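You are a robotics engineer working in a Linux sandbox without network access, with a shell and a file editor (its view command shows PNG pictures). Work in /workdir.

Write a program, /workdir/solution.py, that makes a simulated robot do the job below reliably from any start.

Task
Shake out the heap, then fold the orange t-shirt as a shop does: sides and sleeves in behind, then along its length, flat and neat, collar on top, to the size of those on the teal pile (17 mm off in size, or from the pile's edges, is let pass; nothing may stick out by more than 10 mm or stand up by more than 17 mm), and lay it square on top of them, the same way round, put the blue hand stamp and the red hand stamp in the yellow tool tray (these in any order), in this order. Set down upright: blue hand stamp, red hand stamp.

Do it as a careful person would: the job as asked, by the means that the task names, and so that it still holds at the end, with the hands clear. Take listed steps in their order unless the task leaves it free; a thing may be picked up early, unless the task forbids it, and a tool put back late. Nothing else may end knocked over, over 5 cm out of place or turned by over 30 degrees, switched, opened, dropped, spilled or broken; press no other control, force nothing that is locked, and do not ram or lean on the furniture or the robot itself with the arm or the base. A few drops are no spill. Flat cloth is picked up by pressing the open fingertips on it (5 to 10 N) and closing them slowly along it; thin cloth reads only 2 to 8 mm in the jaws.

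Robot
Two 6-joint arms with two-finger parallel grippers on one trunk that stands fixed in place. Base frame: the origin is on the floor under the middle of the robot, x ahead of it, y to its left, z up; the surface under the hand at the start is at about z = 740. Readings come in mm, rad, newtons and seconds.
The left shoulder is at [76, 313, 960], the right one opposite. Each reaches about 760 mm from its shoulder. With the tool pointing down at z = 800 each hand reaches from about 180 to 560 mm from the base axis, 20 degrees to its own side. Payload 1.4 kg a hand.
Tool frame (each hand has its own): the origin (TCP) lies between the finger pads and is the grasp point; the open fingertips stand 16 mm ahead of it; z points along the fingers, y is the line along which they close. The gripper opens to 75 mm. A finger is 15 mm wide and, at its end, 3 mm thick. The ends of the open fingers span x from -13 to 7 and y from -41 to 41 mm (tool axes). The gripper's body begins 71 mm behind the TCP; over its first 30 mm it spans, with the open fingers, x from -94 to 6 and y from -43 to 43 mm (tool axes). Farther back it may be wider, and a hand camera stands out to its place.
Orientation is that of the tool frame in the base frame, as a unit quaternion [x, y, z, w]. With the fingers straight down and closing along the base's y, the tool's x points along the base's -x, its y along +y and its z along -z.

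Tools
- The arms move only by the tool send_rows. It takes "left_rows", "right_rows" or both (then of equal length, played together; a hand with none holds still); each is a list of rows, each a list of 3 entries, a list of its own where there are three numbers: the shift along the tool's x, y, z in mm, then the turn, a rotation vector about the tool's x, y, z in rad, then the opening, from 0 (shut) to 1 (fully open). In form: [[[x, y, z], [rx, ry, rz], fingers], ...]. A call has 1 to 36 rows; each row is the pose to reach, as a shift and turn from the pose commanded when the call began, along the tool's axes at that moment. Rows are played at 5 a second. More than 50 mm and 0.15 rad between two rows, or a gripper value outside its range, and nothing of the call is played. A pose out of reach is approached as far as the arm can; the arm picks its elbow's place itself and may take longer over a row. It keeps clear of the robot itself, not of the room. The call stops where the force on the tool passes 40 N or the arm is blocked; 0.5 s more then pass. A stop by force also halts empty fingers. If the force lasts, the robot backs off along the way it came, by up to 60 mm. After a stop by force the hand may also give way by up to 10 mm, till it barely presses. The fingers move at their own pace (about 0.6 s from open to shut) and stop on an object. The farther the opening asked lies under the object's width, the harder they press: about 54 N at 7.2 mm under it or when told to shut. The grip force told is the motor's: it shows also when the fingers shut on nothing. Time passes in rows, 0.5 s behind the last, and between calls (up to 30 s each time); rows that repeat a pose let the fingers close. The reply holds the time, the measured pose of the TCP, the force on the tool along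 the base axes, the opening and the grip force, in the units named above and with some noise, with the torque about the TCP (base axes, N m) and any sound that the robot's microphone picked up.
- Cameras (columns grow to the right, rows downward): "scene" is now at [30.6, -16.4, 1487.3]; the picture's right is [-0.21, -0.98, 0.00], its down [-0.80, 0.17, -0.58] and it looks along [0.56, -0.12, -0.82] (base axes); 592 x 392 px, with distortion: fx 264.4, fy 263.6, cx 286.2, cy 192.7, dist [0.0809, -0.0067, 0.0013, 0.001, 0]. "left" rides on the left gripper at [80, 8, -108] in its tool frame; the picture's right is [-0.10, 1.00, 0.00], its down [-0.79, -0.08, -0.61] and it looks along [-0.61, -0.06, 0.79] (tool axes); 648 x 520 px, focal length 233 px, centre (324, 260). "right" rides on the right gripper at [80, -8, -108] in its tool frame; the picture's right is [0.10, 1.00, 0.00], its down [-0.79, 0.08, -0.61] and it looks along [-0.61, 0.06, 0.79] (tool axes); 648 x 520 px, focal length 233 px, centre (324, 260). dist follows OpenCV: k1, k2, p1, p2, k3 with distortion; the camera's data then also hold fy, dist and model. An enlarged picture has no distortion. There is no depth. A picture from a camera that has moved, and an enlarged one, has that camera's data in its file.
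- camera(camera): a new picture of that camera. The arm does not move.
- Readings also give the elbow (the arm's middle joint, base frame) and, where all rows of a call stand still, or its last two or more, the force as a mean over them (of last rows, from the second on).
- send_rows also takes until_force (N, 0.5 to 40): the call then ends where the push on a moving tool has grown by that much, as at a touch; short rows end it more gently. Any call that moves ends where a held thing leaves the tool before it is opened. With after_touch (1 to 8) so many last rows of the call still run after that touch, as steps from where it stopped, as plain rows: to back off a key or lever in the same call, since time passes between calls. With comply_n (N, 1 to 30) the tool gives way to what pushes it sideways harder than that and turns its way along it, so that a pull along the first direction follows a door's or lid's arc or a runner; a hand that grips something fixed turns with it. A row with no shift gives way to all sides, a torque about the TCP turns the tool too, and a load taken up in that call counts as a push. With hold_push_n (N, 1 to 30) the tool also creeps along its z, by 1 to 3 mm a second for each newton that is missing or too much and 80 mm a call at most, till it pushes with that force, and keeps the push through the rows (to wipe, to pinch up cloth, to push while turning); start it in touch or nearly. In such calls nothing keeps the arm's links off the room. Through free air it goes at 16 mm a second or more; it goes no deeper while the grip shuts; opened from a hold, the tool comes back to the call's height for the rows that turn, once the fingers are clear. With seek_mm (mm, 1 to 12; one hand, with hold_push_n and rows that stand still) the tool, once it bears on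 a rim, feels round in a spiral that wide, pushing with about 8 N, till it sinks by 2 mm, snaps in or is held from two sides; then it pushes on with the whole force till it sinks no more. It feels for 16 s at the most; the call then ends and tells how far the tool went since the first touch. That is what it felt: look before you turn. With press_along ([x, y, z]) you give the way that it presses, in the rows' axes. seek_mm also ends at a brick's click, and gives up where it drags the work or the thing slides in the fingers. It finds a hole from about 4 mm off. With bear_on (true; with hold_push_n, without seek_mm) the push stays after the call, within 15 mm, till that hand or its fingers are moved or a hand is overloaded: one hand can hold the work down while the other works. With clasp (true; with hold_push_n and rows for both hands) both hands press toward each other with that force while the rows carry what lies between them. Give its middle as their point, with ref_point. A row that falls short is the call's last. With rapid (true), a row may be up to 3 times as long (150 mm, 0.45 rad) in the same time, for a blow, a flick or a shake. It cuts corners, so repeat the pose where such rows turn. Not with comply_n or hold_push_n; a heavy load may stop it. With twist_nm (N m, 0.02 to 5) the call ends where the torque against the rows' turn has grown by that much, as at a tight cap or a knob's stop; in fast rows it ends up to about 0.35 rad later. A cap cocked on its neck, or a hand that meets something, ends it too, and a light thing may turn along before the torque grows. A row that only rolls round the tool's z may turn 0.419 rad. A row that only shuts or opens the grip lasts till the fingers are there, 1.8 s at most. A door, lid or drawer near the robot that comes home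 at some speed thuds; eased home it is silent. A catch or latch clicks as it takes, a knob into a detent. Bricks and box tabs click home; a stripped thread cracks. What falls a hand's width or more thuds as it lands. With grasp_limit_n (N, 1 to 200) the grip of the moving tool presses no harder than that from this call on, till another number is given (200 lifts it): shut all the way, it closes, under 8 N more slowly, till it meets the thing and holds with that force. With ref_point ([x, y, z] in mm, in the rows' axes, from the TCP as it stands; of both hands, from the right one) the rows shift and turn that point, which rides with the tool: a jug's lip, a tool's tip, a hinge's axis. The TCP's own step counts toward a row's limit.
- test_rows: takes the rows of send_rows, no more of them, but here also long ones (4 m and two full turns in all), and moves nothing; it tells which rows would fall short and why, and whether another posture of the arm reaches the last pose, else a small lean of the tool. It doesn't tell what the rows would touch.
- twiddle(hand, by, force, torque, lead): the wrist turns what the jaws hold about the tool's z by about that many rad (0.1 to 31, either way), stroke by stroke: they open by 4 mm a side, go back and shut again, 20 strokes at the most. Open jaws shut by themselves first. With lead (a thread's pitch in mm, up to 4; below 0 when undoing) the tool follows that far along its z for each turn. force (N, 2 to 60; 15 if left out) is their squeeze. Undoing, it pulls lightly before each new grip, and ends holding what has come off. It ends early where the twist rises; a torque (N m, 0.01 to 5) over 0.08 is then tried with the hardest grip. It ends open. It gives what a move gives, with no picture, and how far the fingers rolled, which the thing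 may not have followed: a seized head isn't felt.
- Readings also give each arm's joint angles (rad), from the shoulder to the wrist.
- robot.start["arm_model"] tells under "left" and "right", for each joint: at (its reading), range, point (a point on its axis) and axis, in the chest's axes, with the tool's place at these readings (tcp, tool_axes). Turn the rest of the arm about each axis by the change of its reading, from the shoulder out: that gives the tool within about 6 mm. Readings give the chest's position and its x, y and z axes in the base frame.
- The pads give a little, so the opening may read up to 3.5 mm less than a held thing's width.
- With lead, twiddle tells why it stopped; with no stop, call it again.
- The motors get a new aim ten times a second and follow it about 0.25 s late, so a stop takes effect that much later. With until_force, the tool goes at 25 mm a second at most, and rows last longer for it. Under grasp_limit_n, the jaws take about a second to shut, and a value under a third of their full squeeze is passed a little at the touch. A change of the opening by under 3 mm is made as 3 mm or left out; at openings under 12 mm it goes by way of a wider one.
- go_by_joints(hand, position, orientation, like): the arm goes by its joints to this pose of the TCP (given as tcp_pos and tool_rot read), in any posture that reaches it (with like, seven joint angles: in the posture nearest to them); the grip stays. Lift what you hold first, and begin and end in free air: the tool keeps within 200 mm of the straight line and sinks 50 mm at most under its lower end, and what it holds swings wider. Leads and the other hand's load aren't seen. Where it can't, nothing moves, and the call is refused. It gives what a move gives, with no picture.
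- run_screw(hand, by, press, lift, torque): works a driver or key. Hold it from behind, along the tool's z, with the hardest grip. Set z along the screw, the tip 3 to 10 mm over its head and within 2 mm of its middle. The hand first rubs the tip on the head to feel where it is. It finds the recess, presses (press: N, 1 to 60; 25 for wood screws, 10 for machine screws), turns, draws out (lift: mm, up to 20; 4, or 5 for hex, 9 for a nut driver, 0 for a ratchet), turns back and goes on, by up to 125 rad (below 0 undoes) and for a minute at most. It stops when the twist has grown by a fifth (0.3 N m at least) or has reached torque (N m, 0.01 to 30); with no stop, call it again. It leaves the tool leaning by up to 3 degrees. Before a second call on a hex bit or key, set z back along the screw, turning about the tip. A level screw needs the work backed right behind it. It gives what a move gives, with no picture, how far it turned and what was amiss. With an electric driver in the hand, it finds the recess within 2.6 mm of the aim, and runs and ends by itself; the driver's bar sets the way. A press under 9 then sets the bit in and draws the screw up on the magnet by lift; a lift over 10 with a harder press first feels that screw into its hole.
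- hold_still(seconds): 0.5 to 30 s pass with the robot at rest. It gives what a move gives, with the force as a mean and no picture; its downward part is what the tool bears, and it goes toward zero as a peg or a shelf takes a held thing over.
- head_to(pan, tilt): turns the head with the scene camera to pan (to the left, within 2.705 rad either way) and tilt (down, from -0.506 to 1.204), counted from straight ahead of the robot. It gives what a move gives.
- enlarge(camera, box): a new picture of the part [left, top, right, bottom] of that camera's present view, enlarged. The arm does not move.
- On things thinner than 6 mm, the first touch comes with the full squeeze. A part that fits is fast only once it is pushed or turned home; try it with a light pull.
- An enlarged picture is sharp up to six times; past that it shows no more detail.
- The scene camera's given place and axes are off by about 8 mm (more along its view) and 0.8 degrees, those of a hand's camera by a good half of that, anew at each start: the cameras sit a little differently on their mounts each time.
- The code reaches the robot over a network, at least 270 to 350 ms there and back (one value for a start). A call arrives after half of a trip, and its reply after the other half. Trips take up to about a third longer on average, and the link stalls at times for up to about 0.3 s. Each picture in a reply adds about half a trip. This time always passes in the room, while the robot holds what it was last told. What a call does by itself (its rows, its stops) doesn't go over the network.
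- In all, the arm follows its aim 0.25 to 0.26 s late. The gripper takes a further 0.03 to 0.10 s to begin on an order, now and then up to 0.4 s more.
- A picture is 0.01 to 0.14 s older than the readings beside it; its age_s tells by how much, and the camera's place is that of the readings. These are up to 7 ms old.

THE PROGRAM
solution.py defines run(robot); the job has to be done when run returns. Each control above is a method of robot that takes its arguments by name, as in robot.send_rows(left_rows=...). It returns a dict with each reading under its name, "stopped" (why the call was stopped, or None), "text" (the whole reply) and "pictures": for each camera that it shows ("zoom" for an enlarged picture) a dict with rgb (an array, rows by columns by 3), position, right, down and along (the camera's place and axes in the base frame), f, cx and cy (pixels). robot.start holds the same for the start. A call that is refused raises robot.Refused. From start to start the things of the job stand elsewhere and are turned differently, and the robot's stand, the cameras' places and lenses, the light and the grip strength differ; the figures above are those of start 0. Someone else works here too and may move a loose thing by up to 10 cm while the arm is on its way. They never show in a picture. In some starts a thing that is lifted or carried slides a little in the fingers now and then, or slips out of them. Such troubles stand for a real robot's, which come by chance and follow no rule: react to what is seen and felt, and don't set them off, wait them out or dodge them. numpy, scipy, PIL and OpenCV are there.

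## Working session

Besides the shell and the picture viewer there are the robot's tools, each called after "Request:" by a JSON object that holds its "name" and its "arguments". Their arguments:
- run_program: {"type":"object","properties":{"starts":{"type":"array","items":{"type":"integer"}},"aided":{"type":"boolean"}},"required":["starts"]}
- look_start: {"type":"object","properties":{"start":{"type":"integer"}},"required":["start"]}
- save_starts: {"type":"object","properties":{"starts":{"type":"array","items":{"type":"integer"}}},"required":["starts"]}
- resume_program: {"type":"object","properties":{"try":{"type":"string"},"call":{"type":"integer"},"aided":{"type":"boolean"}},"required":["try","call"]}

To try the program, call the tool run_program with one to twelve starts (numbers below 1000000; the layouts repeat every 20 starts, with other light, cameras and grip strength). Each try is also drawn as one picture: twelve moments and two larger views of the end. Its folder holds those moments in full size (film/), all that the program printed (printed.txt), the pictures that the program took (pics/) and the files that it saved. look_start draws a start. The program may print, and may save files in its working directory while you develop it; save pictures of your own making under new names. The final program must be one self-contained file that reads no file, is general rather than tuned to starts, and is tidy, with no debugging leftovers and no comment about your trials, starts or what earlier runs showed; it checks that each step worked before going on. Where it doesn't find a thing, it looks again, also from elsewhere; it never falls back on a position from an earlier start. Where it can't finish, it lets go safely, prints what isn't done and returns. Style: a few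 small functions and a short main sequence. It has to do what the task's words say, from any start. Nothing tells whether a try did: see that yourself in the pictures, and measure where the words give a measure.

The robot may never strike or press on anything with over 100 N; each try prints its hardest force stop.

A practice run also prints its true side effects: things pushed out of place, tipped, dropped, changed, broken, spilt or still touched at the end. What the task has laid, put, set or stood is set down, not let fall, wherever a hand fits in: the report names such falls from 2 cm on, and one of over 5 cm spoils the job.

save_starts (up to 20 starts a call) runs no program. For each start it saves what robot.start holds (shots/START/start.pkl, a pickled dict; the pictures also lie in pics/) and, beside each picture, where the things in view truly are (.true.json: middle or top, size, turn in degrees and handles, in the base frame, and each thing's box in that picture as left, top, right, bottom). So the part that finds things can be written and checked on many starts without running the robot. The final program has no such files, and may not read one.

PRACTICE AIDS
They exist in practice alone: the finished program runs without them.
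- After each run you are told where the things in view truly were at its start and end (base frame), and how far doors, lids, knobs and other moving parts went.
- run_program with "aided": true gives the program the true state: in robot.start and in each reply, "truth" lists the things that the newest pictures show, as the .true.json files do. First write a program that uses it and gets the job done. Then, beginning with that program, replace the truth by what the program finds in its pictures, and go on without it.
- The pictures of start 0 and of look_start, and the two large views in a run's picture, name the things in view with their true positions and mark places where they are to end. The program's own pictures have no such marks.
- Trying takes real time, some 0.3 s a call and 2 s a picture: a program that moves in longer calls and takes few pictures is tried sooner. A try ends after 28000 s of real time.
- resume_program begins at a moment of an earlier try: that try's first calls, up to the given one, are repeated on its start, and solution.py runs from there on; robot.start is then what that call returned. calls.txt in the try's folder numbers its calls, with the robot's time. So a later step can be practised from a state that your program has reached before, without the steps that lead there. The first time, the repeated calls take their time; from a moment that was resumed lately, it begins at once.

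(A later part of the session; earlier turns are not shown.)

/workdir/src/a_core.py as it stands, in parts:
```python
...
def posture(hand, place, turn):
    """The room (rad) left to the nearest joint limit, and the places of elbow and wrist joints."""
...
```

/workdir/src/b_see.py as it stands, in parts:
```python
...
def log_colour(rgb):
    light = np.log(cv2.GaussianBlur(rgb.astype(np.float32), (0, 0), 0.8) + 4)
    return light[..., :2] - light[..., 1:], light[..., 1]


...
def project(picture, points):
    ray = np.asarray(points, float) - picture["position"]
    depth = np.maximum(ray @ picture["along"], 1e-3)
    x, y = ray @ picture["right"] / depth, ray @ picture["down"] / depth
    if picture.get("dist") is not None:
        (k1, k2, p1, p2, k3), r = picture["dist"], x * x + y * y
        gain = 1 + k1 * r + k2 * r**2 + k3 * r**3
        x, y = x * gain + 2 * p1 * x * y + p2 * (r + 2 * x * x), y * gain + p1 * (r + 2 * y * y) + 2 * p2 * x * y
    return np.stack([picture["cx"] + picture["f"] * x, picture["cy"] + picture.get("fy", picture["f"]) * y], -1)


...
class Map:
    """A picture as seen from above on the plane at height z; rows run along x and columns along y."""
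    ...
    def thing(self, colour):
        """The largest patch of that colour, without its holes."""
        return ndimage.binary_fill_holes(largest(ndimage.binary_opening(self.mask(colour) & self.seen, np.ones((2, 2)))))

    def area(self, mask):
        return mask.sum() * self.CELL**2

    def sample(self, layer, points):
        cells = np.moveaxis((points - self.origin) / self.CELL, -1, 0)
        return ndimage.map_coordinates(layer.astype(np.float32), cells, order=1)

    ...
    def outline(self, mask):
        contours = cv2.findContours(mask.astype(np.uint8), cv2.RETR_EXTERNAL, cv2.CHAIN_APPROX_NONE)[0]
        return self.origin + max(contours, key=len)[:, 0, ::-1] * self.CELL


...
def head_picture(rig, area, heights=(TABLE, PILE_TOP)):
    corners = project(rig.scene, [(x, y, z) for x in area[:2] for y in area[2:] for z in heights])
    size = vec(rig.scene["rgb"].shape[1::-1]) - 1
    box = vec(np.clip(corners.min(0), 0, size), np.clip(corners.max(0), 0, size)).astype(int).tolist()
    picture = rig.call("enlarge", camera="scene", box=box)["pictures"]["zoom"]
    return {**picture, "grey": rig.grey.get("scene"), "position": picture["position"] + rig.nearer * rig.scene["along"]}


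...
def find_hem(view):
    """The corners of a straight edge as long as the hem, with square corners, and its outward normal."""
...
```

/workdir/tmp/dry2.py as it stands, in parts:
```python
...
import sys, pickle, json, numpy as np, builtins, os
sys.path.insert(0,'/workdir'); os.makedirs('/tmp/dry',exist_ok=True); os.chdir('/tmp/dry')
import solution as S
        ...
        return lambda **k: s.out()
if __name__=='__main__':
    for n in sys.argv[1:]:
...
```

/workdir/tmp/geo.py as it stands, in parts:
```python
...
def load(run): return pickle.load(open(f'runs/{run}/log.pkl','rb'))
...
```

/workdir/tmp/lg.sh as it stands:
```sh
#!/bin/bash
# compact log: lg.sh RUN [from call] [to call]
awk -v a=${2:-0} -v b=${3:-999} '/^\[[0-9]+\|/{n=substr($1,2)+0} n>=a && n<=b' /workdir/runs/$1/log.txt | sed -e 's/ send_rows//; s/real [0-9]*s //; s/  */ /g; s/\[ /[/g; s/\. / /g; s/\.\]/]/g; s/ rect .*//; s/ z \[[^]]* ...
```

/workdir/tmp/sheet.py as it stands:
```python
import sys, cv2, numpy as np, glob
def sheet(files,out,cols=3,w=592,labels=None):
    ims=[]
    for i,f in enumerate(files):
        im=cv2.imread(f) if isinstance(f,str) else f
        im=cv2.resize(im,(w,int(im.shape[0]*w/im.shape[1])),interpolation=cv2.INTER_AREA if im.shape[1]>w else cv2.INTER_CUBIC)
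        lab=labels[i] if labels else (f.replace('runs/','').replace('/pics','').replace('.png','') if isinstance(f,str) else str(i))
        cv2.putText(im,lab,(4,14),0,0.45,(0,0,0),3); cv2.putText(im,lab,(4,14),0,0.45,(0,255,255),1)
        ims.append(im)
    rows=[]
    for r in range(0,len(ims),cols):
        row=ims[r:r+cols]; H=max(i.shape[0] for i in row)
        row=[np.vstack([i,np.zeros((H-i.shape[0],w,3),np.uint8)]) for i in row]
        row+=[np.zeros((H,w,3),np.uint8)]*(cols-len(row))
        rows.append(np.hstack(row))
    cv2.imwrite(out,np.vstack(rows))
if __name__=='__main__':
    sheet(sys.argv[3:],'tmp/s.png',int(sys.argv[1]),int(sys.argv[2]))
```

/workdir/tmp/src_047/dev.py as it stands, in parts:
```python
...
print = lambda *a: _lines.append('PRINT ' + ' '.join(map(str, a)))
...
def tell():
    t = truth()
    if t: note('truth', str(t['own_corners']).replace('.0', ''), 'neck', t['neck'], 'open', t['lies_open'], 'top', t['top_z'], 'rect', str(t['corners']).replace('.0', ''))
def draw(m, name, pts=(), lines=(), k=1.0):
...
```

View /workdir/tmp/s.png

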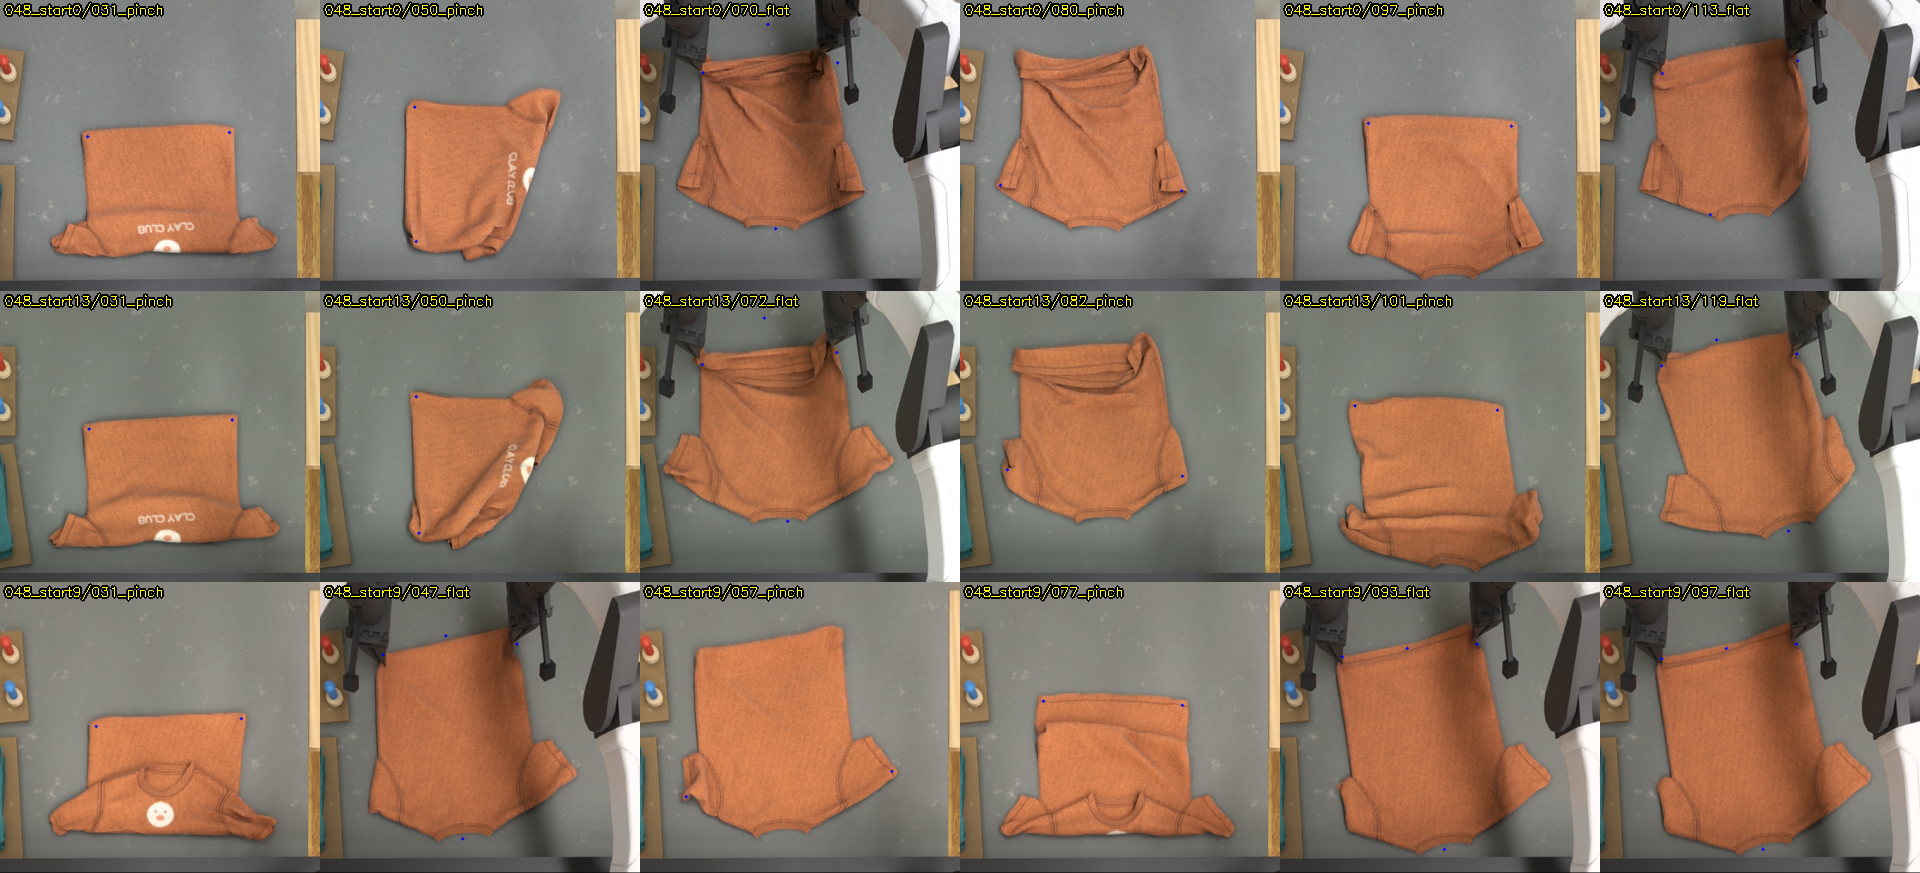

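```bash
cd /workdir && grep -h -A1 lettering runs/04[0-7]_*/log.txt | grep truth | cut -c1-130 | head -5; cat > tmp/coll.py <<'EOF'
import sys,glob,pickle,re; sys.path.insert(0,'/workdir')
import numpy as np, solution as S
from scipy.spatial.transform import Rotation as Rot
def pose(o,h):
    t=Rot.from_quat(o[h+'_tool_rot']); return o[h+'_tcp_pos']+t.apply(S.TIP),t
def links(hand, place, turn):
    x, _, z = turn.as_matrix().T
    elbow, knuckle, wrist = S.posture(hand, place, turn)[1]
    palm = place - 42 * x - 95 * z
    ends = np.array([(elbow, knuckle), (knuckle, wrist), (wrist, palm), (palm, place - 25 * z),(place + 82 * x - 124 * z, place + 30 * x - 110 * z)])
    return ends[:, :1] + (ends[:, 1:] - ends[:, :1]) * np.linspace(0, 1, 8)[:, None]
N=['fore','wrist','palm','finger','cam']; rad=np.array([65,78,60,25,30])
rows=[]
for f in sorted(glob.glob('/workdir/runs/04[78]_*/log.pkl')):
    last=None
    for n,o in pickle.load(open(f,'rb')):
        if n!='send_rows': continue
        bad='other arm' in o['text']
        a,b=links('left',*pose(o,'left')),links('right',*pose(o,'right'))
        d=np.linalg.norm(a[:,None,:,None]-b[None,:,None,:],axis=-1).min((2,3)); c=d-rad[:,None]-rad
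        i,j=np.unravel_index(c.argmin(),c.shape)
        rows.append((bad,round(c.min()),N[i],N[j],f[14:25]))
print('bad',[r[1:] for r in rows if r[0]])
print('good',sorted([r[1:4] for r in rows if not r[0]])[:25])
EOF
python3 tmp/coll.py
```

```text
      truth [[390, 65, 886], [345, -244, 871], [387, -303, 1161], [411, 110, 1168]] neck [398.0, -109.0, 1061.0] open 0.14 top 118
      truth [[367, 87, 868], [352, -222, 855], [376, -285, 1159], [406, 134, 1150]] neck [403.0, -91.0, 1039.0] open 0.16 top 1182
      truth [[382, 56, 889], [355, -256, 894], [385, -276, 1169], [401, 134, 1186]] neck [407.0, -90.0, 1070.0] open 0.17 top 1200
      truth [[393, 66, 855], [350, -242, 853], [387, -281, 1155], [430, 125, 1143]] neck [411.0, -100.0, 1032.0] open 0.17 top 117
bad [(-26, 'wrist', 'wrist', '047_start0/'), (-38, 'fore', 'wrist', '047_start0/'), (7, 'wrist', 'wrist', '047_start1/'), (-38, 'fore', 'wrist', '047_start12'), (-28, 'wrist', 'wrist', '047_start2/'), (-53, 'fore', 'wrist', '047_start2/'), (-53, 'fore', 'wrist', '047_start2/'), (-13, 'fore', 'wrist', '047_start3/'), (12, 'fore', 'wrist', '048_start1/'), (10, 'fore', 'wrist', '048_start1/'), (9, 'fore', 'wrist', '048_start1/'), (9, 'fore', 'wrist', '048_start1/'), (18, 'fore', 'wrist', '048_start3/'), (17, 'fore', 'wrist', '048_start3/'), (16, 'fore', 'wrist', '048_start3/'), (17, 'fore', 'wrist', '048_start3/'), (34, 'fore', 'wrist', '048_start4/'), (18, 'fore', 'wrist', '048_start4/'), (18, 'fore', 'wrist', '048_start4/'), (16, 'fore', 'wrist', '048_start4/'), (16, 'fore', 'wrist', '048_start4/'), (1, 'fore', 'wrist', '048_start5/'), (-1, 'fore', 'wrist', '048_start5/'), (-2, 'fore', 'wrist', '048_start5/'), (-1, 'fore', 'wrist', '048_start5/'), (21, 'fore', 'wrist', '048_start6/'), (19, 'fore', 'wrist', '048_start6/'),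 (18, 'fore', 'wrist', '048_start7/'), (16, 'fore', 'wrist', '048_start7/'), (15, 'fore', 'wrist', '048_start7/'), (15, 'fore', 'wrist', '048_start7/')]
good [(-29, 'fore', 'wrist'), (-1, 'fore', 'wrist'), (0, 'fore', 'wrist'), (1, 'fore', 'wrist'), (7, 'fore', 'wrist'), (10, 'fore', 'wrist'), (11, 'fore', 'wrist'), (11, 'palm', 'palm'), (13, 'fore', 'wrist'), (14, 'palm', 'palm'), (15, 'fore', 'wrist'), (15, 'palm', 'palm'), (16, 'fore', 'wrist'), (17, 'palm', 'palm'), (19, 'palm', 'palm'), (22, 'fore', 'wrist'), (22, 'palm', 'palm'), (22, 'palm', 'palm'), (23, 'wrist', 'wrist'), (24, 'palm', 'palm'), (24, 'wrist', 'wrist'), (25, 'fore', 'wrist'), (25, 'fore', 'wrist'), (25, 'fore', 'wrist'), (26, 'fore', 'wrist')]
```

```bash
cd /workdir && bash tmp/lg.sh 048_start18 8 30 300 | cut -c1-300; grep -h 'pinched left' runs/048_start*/log.txt | awk 'NR<0'; for s in 0 1 3 4 5 6 7 9 12 13 19; do grep -m1 'pinched left' runs/048_start$s/log.txt | tr -s ' '; done; python3 tmp/sheet.py 5 380 runs/048_start18/010_pinch.png $(ls runs/048_start18/*regl.png | head -4); grep -E '^ *truth' runs/048_start18/log.txt | cut -c1-100
```

```text
[11|4] t=17.9  | l goal [409 -202 770] err [2 -1.6 12 ] F [-1.5 1.2 0.3] gap 38.0 | r goal [217 -316 771] err [1.9 -3 2.2] F [-1.3 -0.5 1.4] gap 38.0
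[12|5] t=21.4  | l goal [397 -186 710] err [18.1 -25.6 45.8] F [-0.2 0.7 10.2] gap 38.0 | register left [12 4.5] differ 0.046 offset [0 0 11.6] hand off spot [-5.6 -14.4]
[14|6] t=25.8  | l goal [389 -179 710] err [11.7 -21.9 33.3] F [0.1 0.1 8.1] gap 38.0 | register left [7.5 -3 ] differ 0.048 offset [12 4.5 10.7] hand off spot [-15 3.8]
[16|7] t=30.2  | l goal [394 -179 710] err [10.7 -22 34.5] F [1.2 -1.1 7.4] gap 38.0 | register left [4.5 -4.5] differ 0.063 offset [17.2 2.4 10.9] hand off spot [-8.1 4.9]
[18|8] t=33.4  | l goal [401 -191 744] err [-2.3 -4.9 1.3] F [-2.9 5.5 2.4] gap 0.0 | pinched left miss [6.3 -3.1] z 745.46 gap 0.00 offset [19.9 -0.3 10.9] view 0.42 |PRINT Mishap in pinch: the left hand did not get hold of the cloth
[19|9] t=39.5  | l goal [310 540 965] err [2.2 -2.5 1.3] F [0.1 0.7 1.4] gap 75.0 | r goal [305 -400 965] err [-0.9 1.3 -0.7] F [1.8 -0.7 1.1] gap 75.0 | truth [[331,-178,741],[339,-251,741],[236,-307,741],[428,-216,741]] neck [309.0,-343.0,745.0] open 0.21 top 846.00
[21|10] t=46.1  | l goal [425 -216 770] err [0.2 1 4.9] F [-2 2.7 0.7] gap 38.0 | r goal [218 -316 771] err [2.7 -1.7 3.9] F [-0.4 -0.5 0 ] gap 38.0
[22|11] t=49.6  | l goal [414 -202 708] err [20 -25.9 47.1] F [1.4 -0.2 8.2] gap 38.0 | register left [-6 10.5] differ 0.068 offset [19.9 -0.3 10.9] hand off spot [15.4 -22.6]
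[24|12] t=54.0  | l goal [408 -195 708] err [16.7 -24 36.4] F [0.1 0 6.5] gap 38.0 | register left [3 -4.5] differ 0.116 offset [13.9 10.2 11.1] hand off spot [-3.2 1.9]
[26|13] t=57.2  | l goal [416 -206 744] err [-2.8 1.4 0.5] F [-4.3 5.5 0.7] gap 0.0 | pinched left miss [2.3 -0.5] z 744.90 gap 0.00 offset [16 7.1 11.1] view 0.32 |PRINT Mishap in pinch: the left hand did not get hold of the cloth
[27|14] t=63.0  | l goal [310 540 965] err [4.6 0.1 0.9] F [-2.6 -1.8 -1.4] gap 75.0 | r goal [305 -400 965] err [-1.6 1.8 -1.6] F [-0.1 -0.8 -0.6] gap 75.0 | truth [[331,-178,742],[339,-251,741],[236,-307,741],[435,-224,741]] neck [307.0,-343.0,745.0] open 0.22 top 845.00
[29|15] t=69.5  | l goal [434 -225 771] err [1.9 2.5 7.7] F [-2.5 3.5 -0.1] gap 38.0 | r goal [218 -316 771] err [1.3 -2.4 2.6] F [0.1 0 0.7] gap 38.0
[30|16] t=73.2  | l goal [421 -213 707] err [22.8 -26.5 49 ] F [1.2 -0.7 7.6] gap 38.0 | register left [-3 9] differ 0.102 offset [16 7.1 11.5] hand off spot [13 -22.8]
 pinched left miss [ 3.3 -9.4] z 748.95 gap 1.90 offset [ 8.1 -30.3 -0.9] view 0.41
 pinched left miss [-2.3 -5.5] z 750.02 gap 2.10 offset [ 1.5 -12. 2. ] view 0.35
 pinched left miss [ 2.7 -2.8] z 748.00 gap 2.30 offset [ 9. -13.5 9.7] view 0.35
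 pinched left miss [ 9.5 -22.7] z 748.91 gap 2.00 offset [ 19.2 -21.8 13.4] view 0.29
 pinched left miss [-4.9 -2.3] z 750.12 gap 2.10 offset [ 1.5 -12. 4.9] view 0.37
 pinched left miss [4. 1.3] z 748.27 gap 2.70 offset [10.9 -4.8 -3.9] view 0.41
 pinched left miss [-0.4 -0.2] z 749.05 gap 2.40 offset [ 1. -22.8 3.9] view 0.37
 pinched left miss [ 1.5 -5.7] z 747.15 gap 1.50 offset [-22.4 -13.8 14. ] view 0.37
 pinched left miss [-3.2 -3.2] z 746.90 gap 1.30 offset [-9.4 -6.6 0.3] view 0.43
 pinched left miss [ 0.4 -6.6] z 750.39 gap 2.00 offset [ 1.4 -30.6 14. ] view 0.37
 pinched left miss [-0.9 -3.7] z 750.41 gap 0.90 offset [-11.6 -15.9 10.5] view 0.43
      truth [[330, -179, 741], [338, -251, 741], [236, -307, 741], [411, -203, 741]] neck [312.0, -3
      truth [[331, -178, 741], [339, -251, 741], [236, -307, 741], [428, -216, 741]] neck [309.0, -3
      truth [[331, -178, 742], [339, -251, 741], [236, -307, 741], [435, -224, 741]] neck [307.0, -3
      truth [[331, -178, 742], [339, -251, 741], [236, -307, 741], [447, -228, 741]] neck [307.0, -3
      truth [[331, -178, 742], [339, -251, 741], [236, -307, 741], [458, -238, 741]] neck [307.0, -3
```

View /workdir/tmp/s.png

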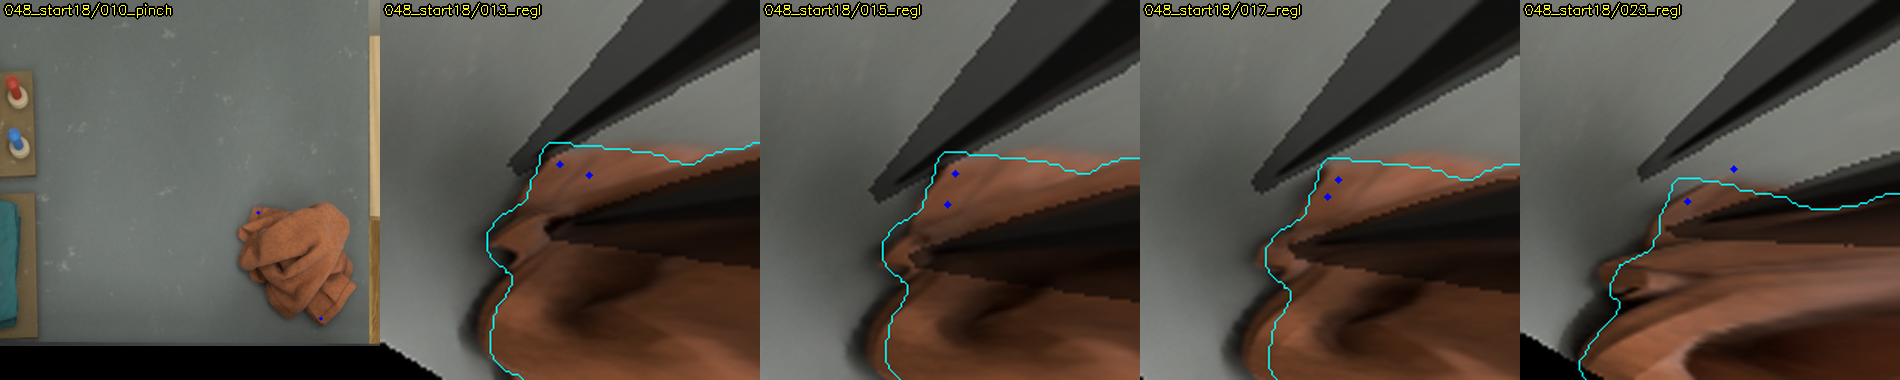

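```bash
cd /workdir && cat > tmp/hemtest.py <<'EOF'
import sys,glob,pickle,re,os; sys.path.insert(0,'/workdir'); os.makedirs('/tmp/dry',exist_ok=True); os.chdir('/tmp/dry')
import numpy as np, cv2, solution as S
from scipy import ndimage
S.draw=lambda *a,**k:None
def view_of(run,n):
    log=pickle.load(open(f'/workdir/runs/{run}/log.pkl','rb')); saved=pickle.load(open(f'/workdir/runs/{run}/rig.pkl','rb'))
    st=pickle.loads(saved[max(k for k in saved if k!='scene')])[0]
    p=log[n][1]['pictures']['zoom']; p={**p,'grey':st['grey']['scene'],'position':p['position']+st['nearer']*saved['scene']['along']}
    v=S.Map(p,S.WORK_AREA,S.CLOTH); v.shape=v.thing('orange'); v.edge=v.outline(v.shape); v.middle=v.xy[v.shape].mean(0); return v,log[n][1]
def stitch(v,a,b,out):
    light=cv2.remap(S.log_colour(v.picture['rgb'])[1],v.pixel,None,cv2.INTER_LINEAR)
    depth=np.arange(-45,16,1.0)
    pts=(a+(b-a)*np.linspace(0.12,0.88,60)[:,None])[:,None]+depth[:,None]*out
    rim=v.sample(v.shape,pts).sum(1)-45
    rim=ndimage.gaussian_filter1d(rim,3,mode='nearest')
    prof=np.median(v.sample(light,pts+rim[:,None,None]*out)-v.sample(light,pts+(rim[:,None,None]+4)*out)*0.5-0.5*v.sample(light,pts+(rim[:,None,None]-4)*out),0)
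    sel=(depth>-28)&(depth<-8); i=prof[sel].argmin(); return prof[sel][i],depth[sel][i]
def white(v):
    red=cv2.remap(v.tint[0],v.pixel,None,cv2.INTER_LINEAR); light=cv2.remap(S.log_colour(v.picture['rgb'])[1],v.pixel,None,cv2.INTER_LINEAR)
    w=ndimage.binary_erosion(v.shape,iterations=4)&(red<0.65*np.median(red[v.shape]))&(light>np.median(light[v.shape])+0.15)
    return (round(np.ptp(v.xy[w][:,1])) if w.any() else 0), round(v.area(w)), round(w.any(0).sum()*1.5)
if __name__=='__main__':
  for d in sorted(glob.glob('/workdir/runs/04[0178]_start*')):
    run=os.path.basename(d); fs=sorted(glob.glob(d+'/*_hem.png'))
    if run.startswith('048'): fs=[f for f in sorted(glob.glob(d+'/*_pinch.png'))[1:2]]+[f for f in glob.glob(d+'/*_pinch.png') if (run,f[-13:-10]) in (('048_start0','097'),('048_start13','101'),('048_start9','077'))]
    for f in fs:
        if 'z_hem' in f: continue
        n=int(os.path.basename(f)[:3])
        try:
            v,o=view_of(run,n); a,b,out=S.find_hem(v)
        except Exception as e: print(run,n,repr(e)[:40]); continue
        t=[t for t in o['truth'] if 'orange' in t['name']][0]; c=np.array(t['own_corners'])[:2,:2]
        print(run,n,'tuck',[round(float(((a+b)/2-q)@out)) for q in c],'stitch %.3f at %d'%stitch(v,a,b,out),'white',white(v))
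EOF
python3 tmp/hemtest.py
```

```text
040_start0 50 tuck [12, 7] stitch -0.105 at -16 white (57, 2522, 58)
040_start1 48 tuck [11, 6] stitch -0.006 at -17 white (0, 0, 0)
040_start2 48 tuck [3, 3] stitch -0.104 at -13 white (56, 2160, 57)
041_start12 34 tuck [7, 17] stitch -0.078 at -14 white (58, 2423, 60)
041_start19 34 tuck [10, 16] stitch -0.082 at -17 white (58, 2590, 60)
041_start29 37 tuck [-7, 5] stitch -0.113 at -14 white (58, 2426, 60)
047_start12 41 Mishap('the hem does not lie free')
047_start18 42 tuck [14, -14] stitch -0.017 at -15 white (58, 2405, 60)
047_start19 31 tuck [13, 5] stitch -0.081 at -16 white (58, 2644, 60)
047_start38 31 tuck [11, 24] stitch -0.100 at -15 white (58, 2588, 60)
047_start6 63 tuck [15, 14] stitch -0.006 at -18 white (0, 0, 0)
047_start6 97 Mishap('the hem does not lie free')
047_start7 31 tuck [11, 15] stitch -0.076 at -16 white (120, 1163, 112)
047_start9 33 tuck [18, 15] stitch -0.102 at -16 white (58, 2367, 60)
048_start0 31 tuck [43, 36] stitch -0.008 at -21 white (118, 1217, 112)
048_start0 97 tuck [63, 58] stitch -0.003 at -27 white (0, 0, 0)
048_start1 27 tuck [43, 21] stitch -0.005 at -19 white (120, 1078, 116)
048_start12 29 tuck [13, 16] stitch -0.103 at -17 white (112, 1811, 86)
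048_start13 31 tuck [36, 50] stitch -0.002 at -17 white (120, 1166, 116)
048_start13 101 tuck [2, 39] stitch -0.003 at -21 white (0, 0, 0)
048_start18 20 Mishap('the hem does not lie free')
048_start19 25 Mishap('the hem does not lie free')
048_start3 27 tuck [1, 5] stitch -0.004 at -24 white (120, 1192, 114)
048_start4 31 tuck [61, 37] stitch -0.004 at -27 white (120, 1202, 114)
048_start5 27 tuck [10, 39] stitch -0.004 at -19 white (122, 1100, 116)
048_start6 31 tuck [30, 9] stitch -0.009 at -26 white (118, 1042, 112)
048_start7 31 tuck [45, 40] stitch -0.005 at -16 white (123, 1208, 117)
048_start9 31 tuck [55, 38] stitch -0.004 at -21 white (58, 2513, 60)
048_start9 77 tuck [11, 23] stitch -0.098 at -15 white (0, 0, 0)
```

```bash
cd /workdir && cat > tmp/w.py <<'EOF'
import sys; sys.path.insert(0,'/workdir/tmp')
from hemtest import *
ims=[]
for run,n in (('047_start6',63),('040_start1',48),('048_start3',27),('048_start12',29)):
    v,o=view_of(run,n)
    red=cv2.remap(v.tint[0],v.pixel,None,cv2.INTER_LINEAR); light=cv2.remap(S.log_colour(v.picture['rgb'])[1],v.pixel,None,cv2.INTER_LINEAR)
    m=ndimage.binary_erosion(v.shape,iterations=4)
    print(run,np.percentile(red[m],[0.3,1,3,50]).tolist(),(np.percentile(light[m],[97,99,99.7])-np.median(light[m])).tolist())
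    rgb=cv2.remap(v.picture['rgb'],v.pixel,None,cv2.INTER_LINEAR); rgb[~v.shape]//=2; ims.append(rgb[::-1,::-1,::-1][100:])
cv2.imwrite('/workdir/tmp/s.png',np.hstack(ims))
EOF
python3 tmp/w.py | cut -c1-200
```

```text
047_start6 [0.4681595628261566, 0.480641810297966, 0.49209468603134154, 0.5181809663772583] [0.1065175104141236, 0.12519697666168206, 0.13923945426940953]
040_start1 [0.44951729905605314, 0.4614874613285065, 0.46940275669097903, 0.4931808114051819] [0.10357997894287063, 0.11769340515136761, 0.13167475128173844]
048_start3 [0.2507099931836128, 0.3021327203512192, 0.47358927309513094, 0.5273195207118988] [0.1451747798919678, 0.38291768550872796, 0.503721380233765]
048_start12 [0.07476054015010596, 0.10748198933899403, 0.447137318253517, 0.501639723777771] [0.11219601154327385, 0.5347024679183949, 0.6500309948921208]
```

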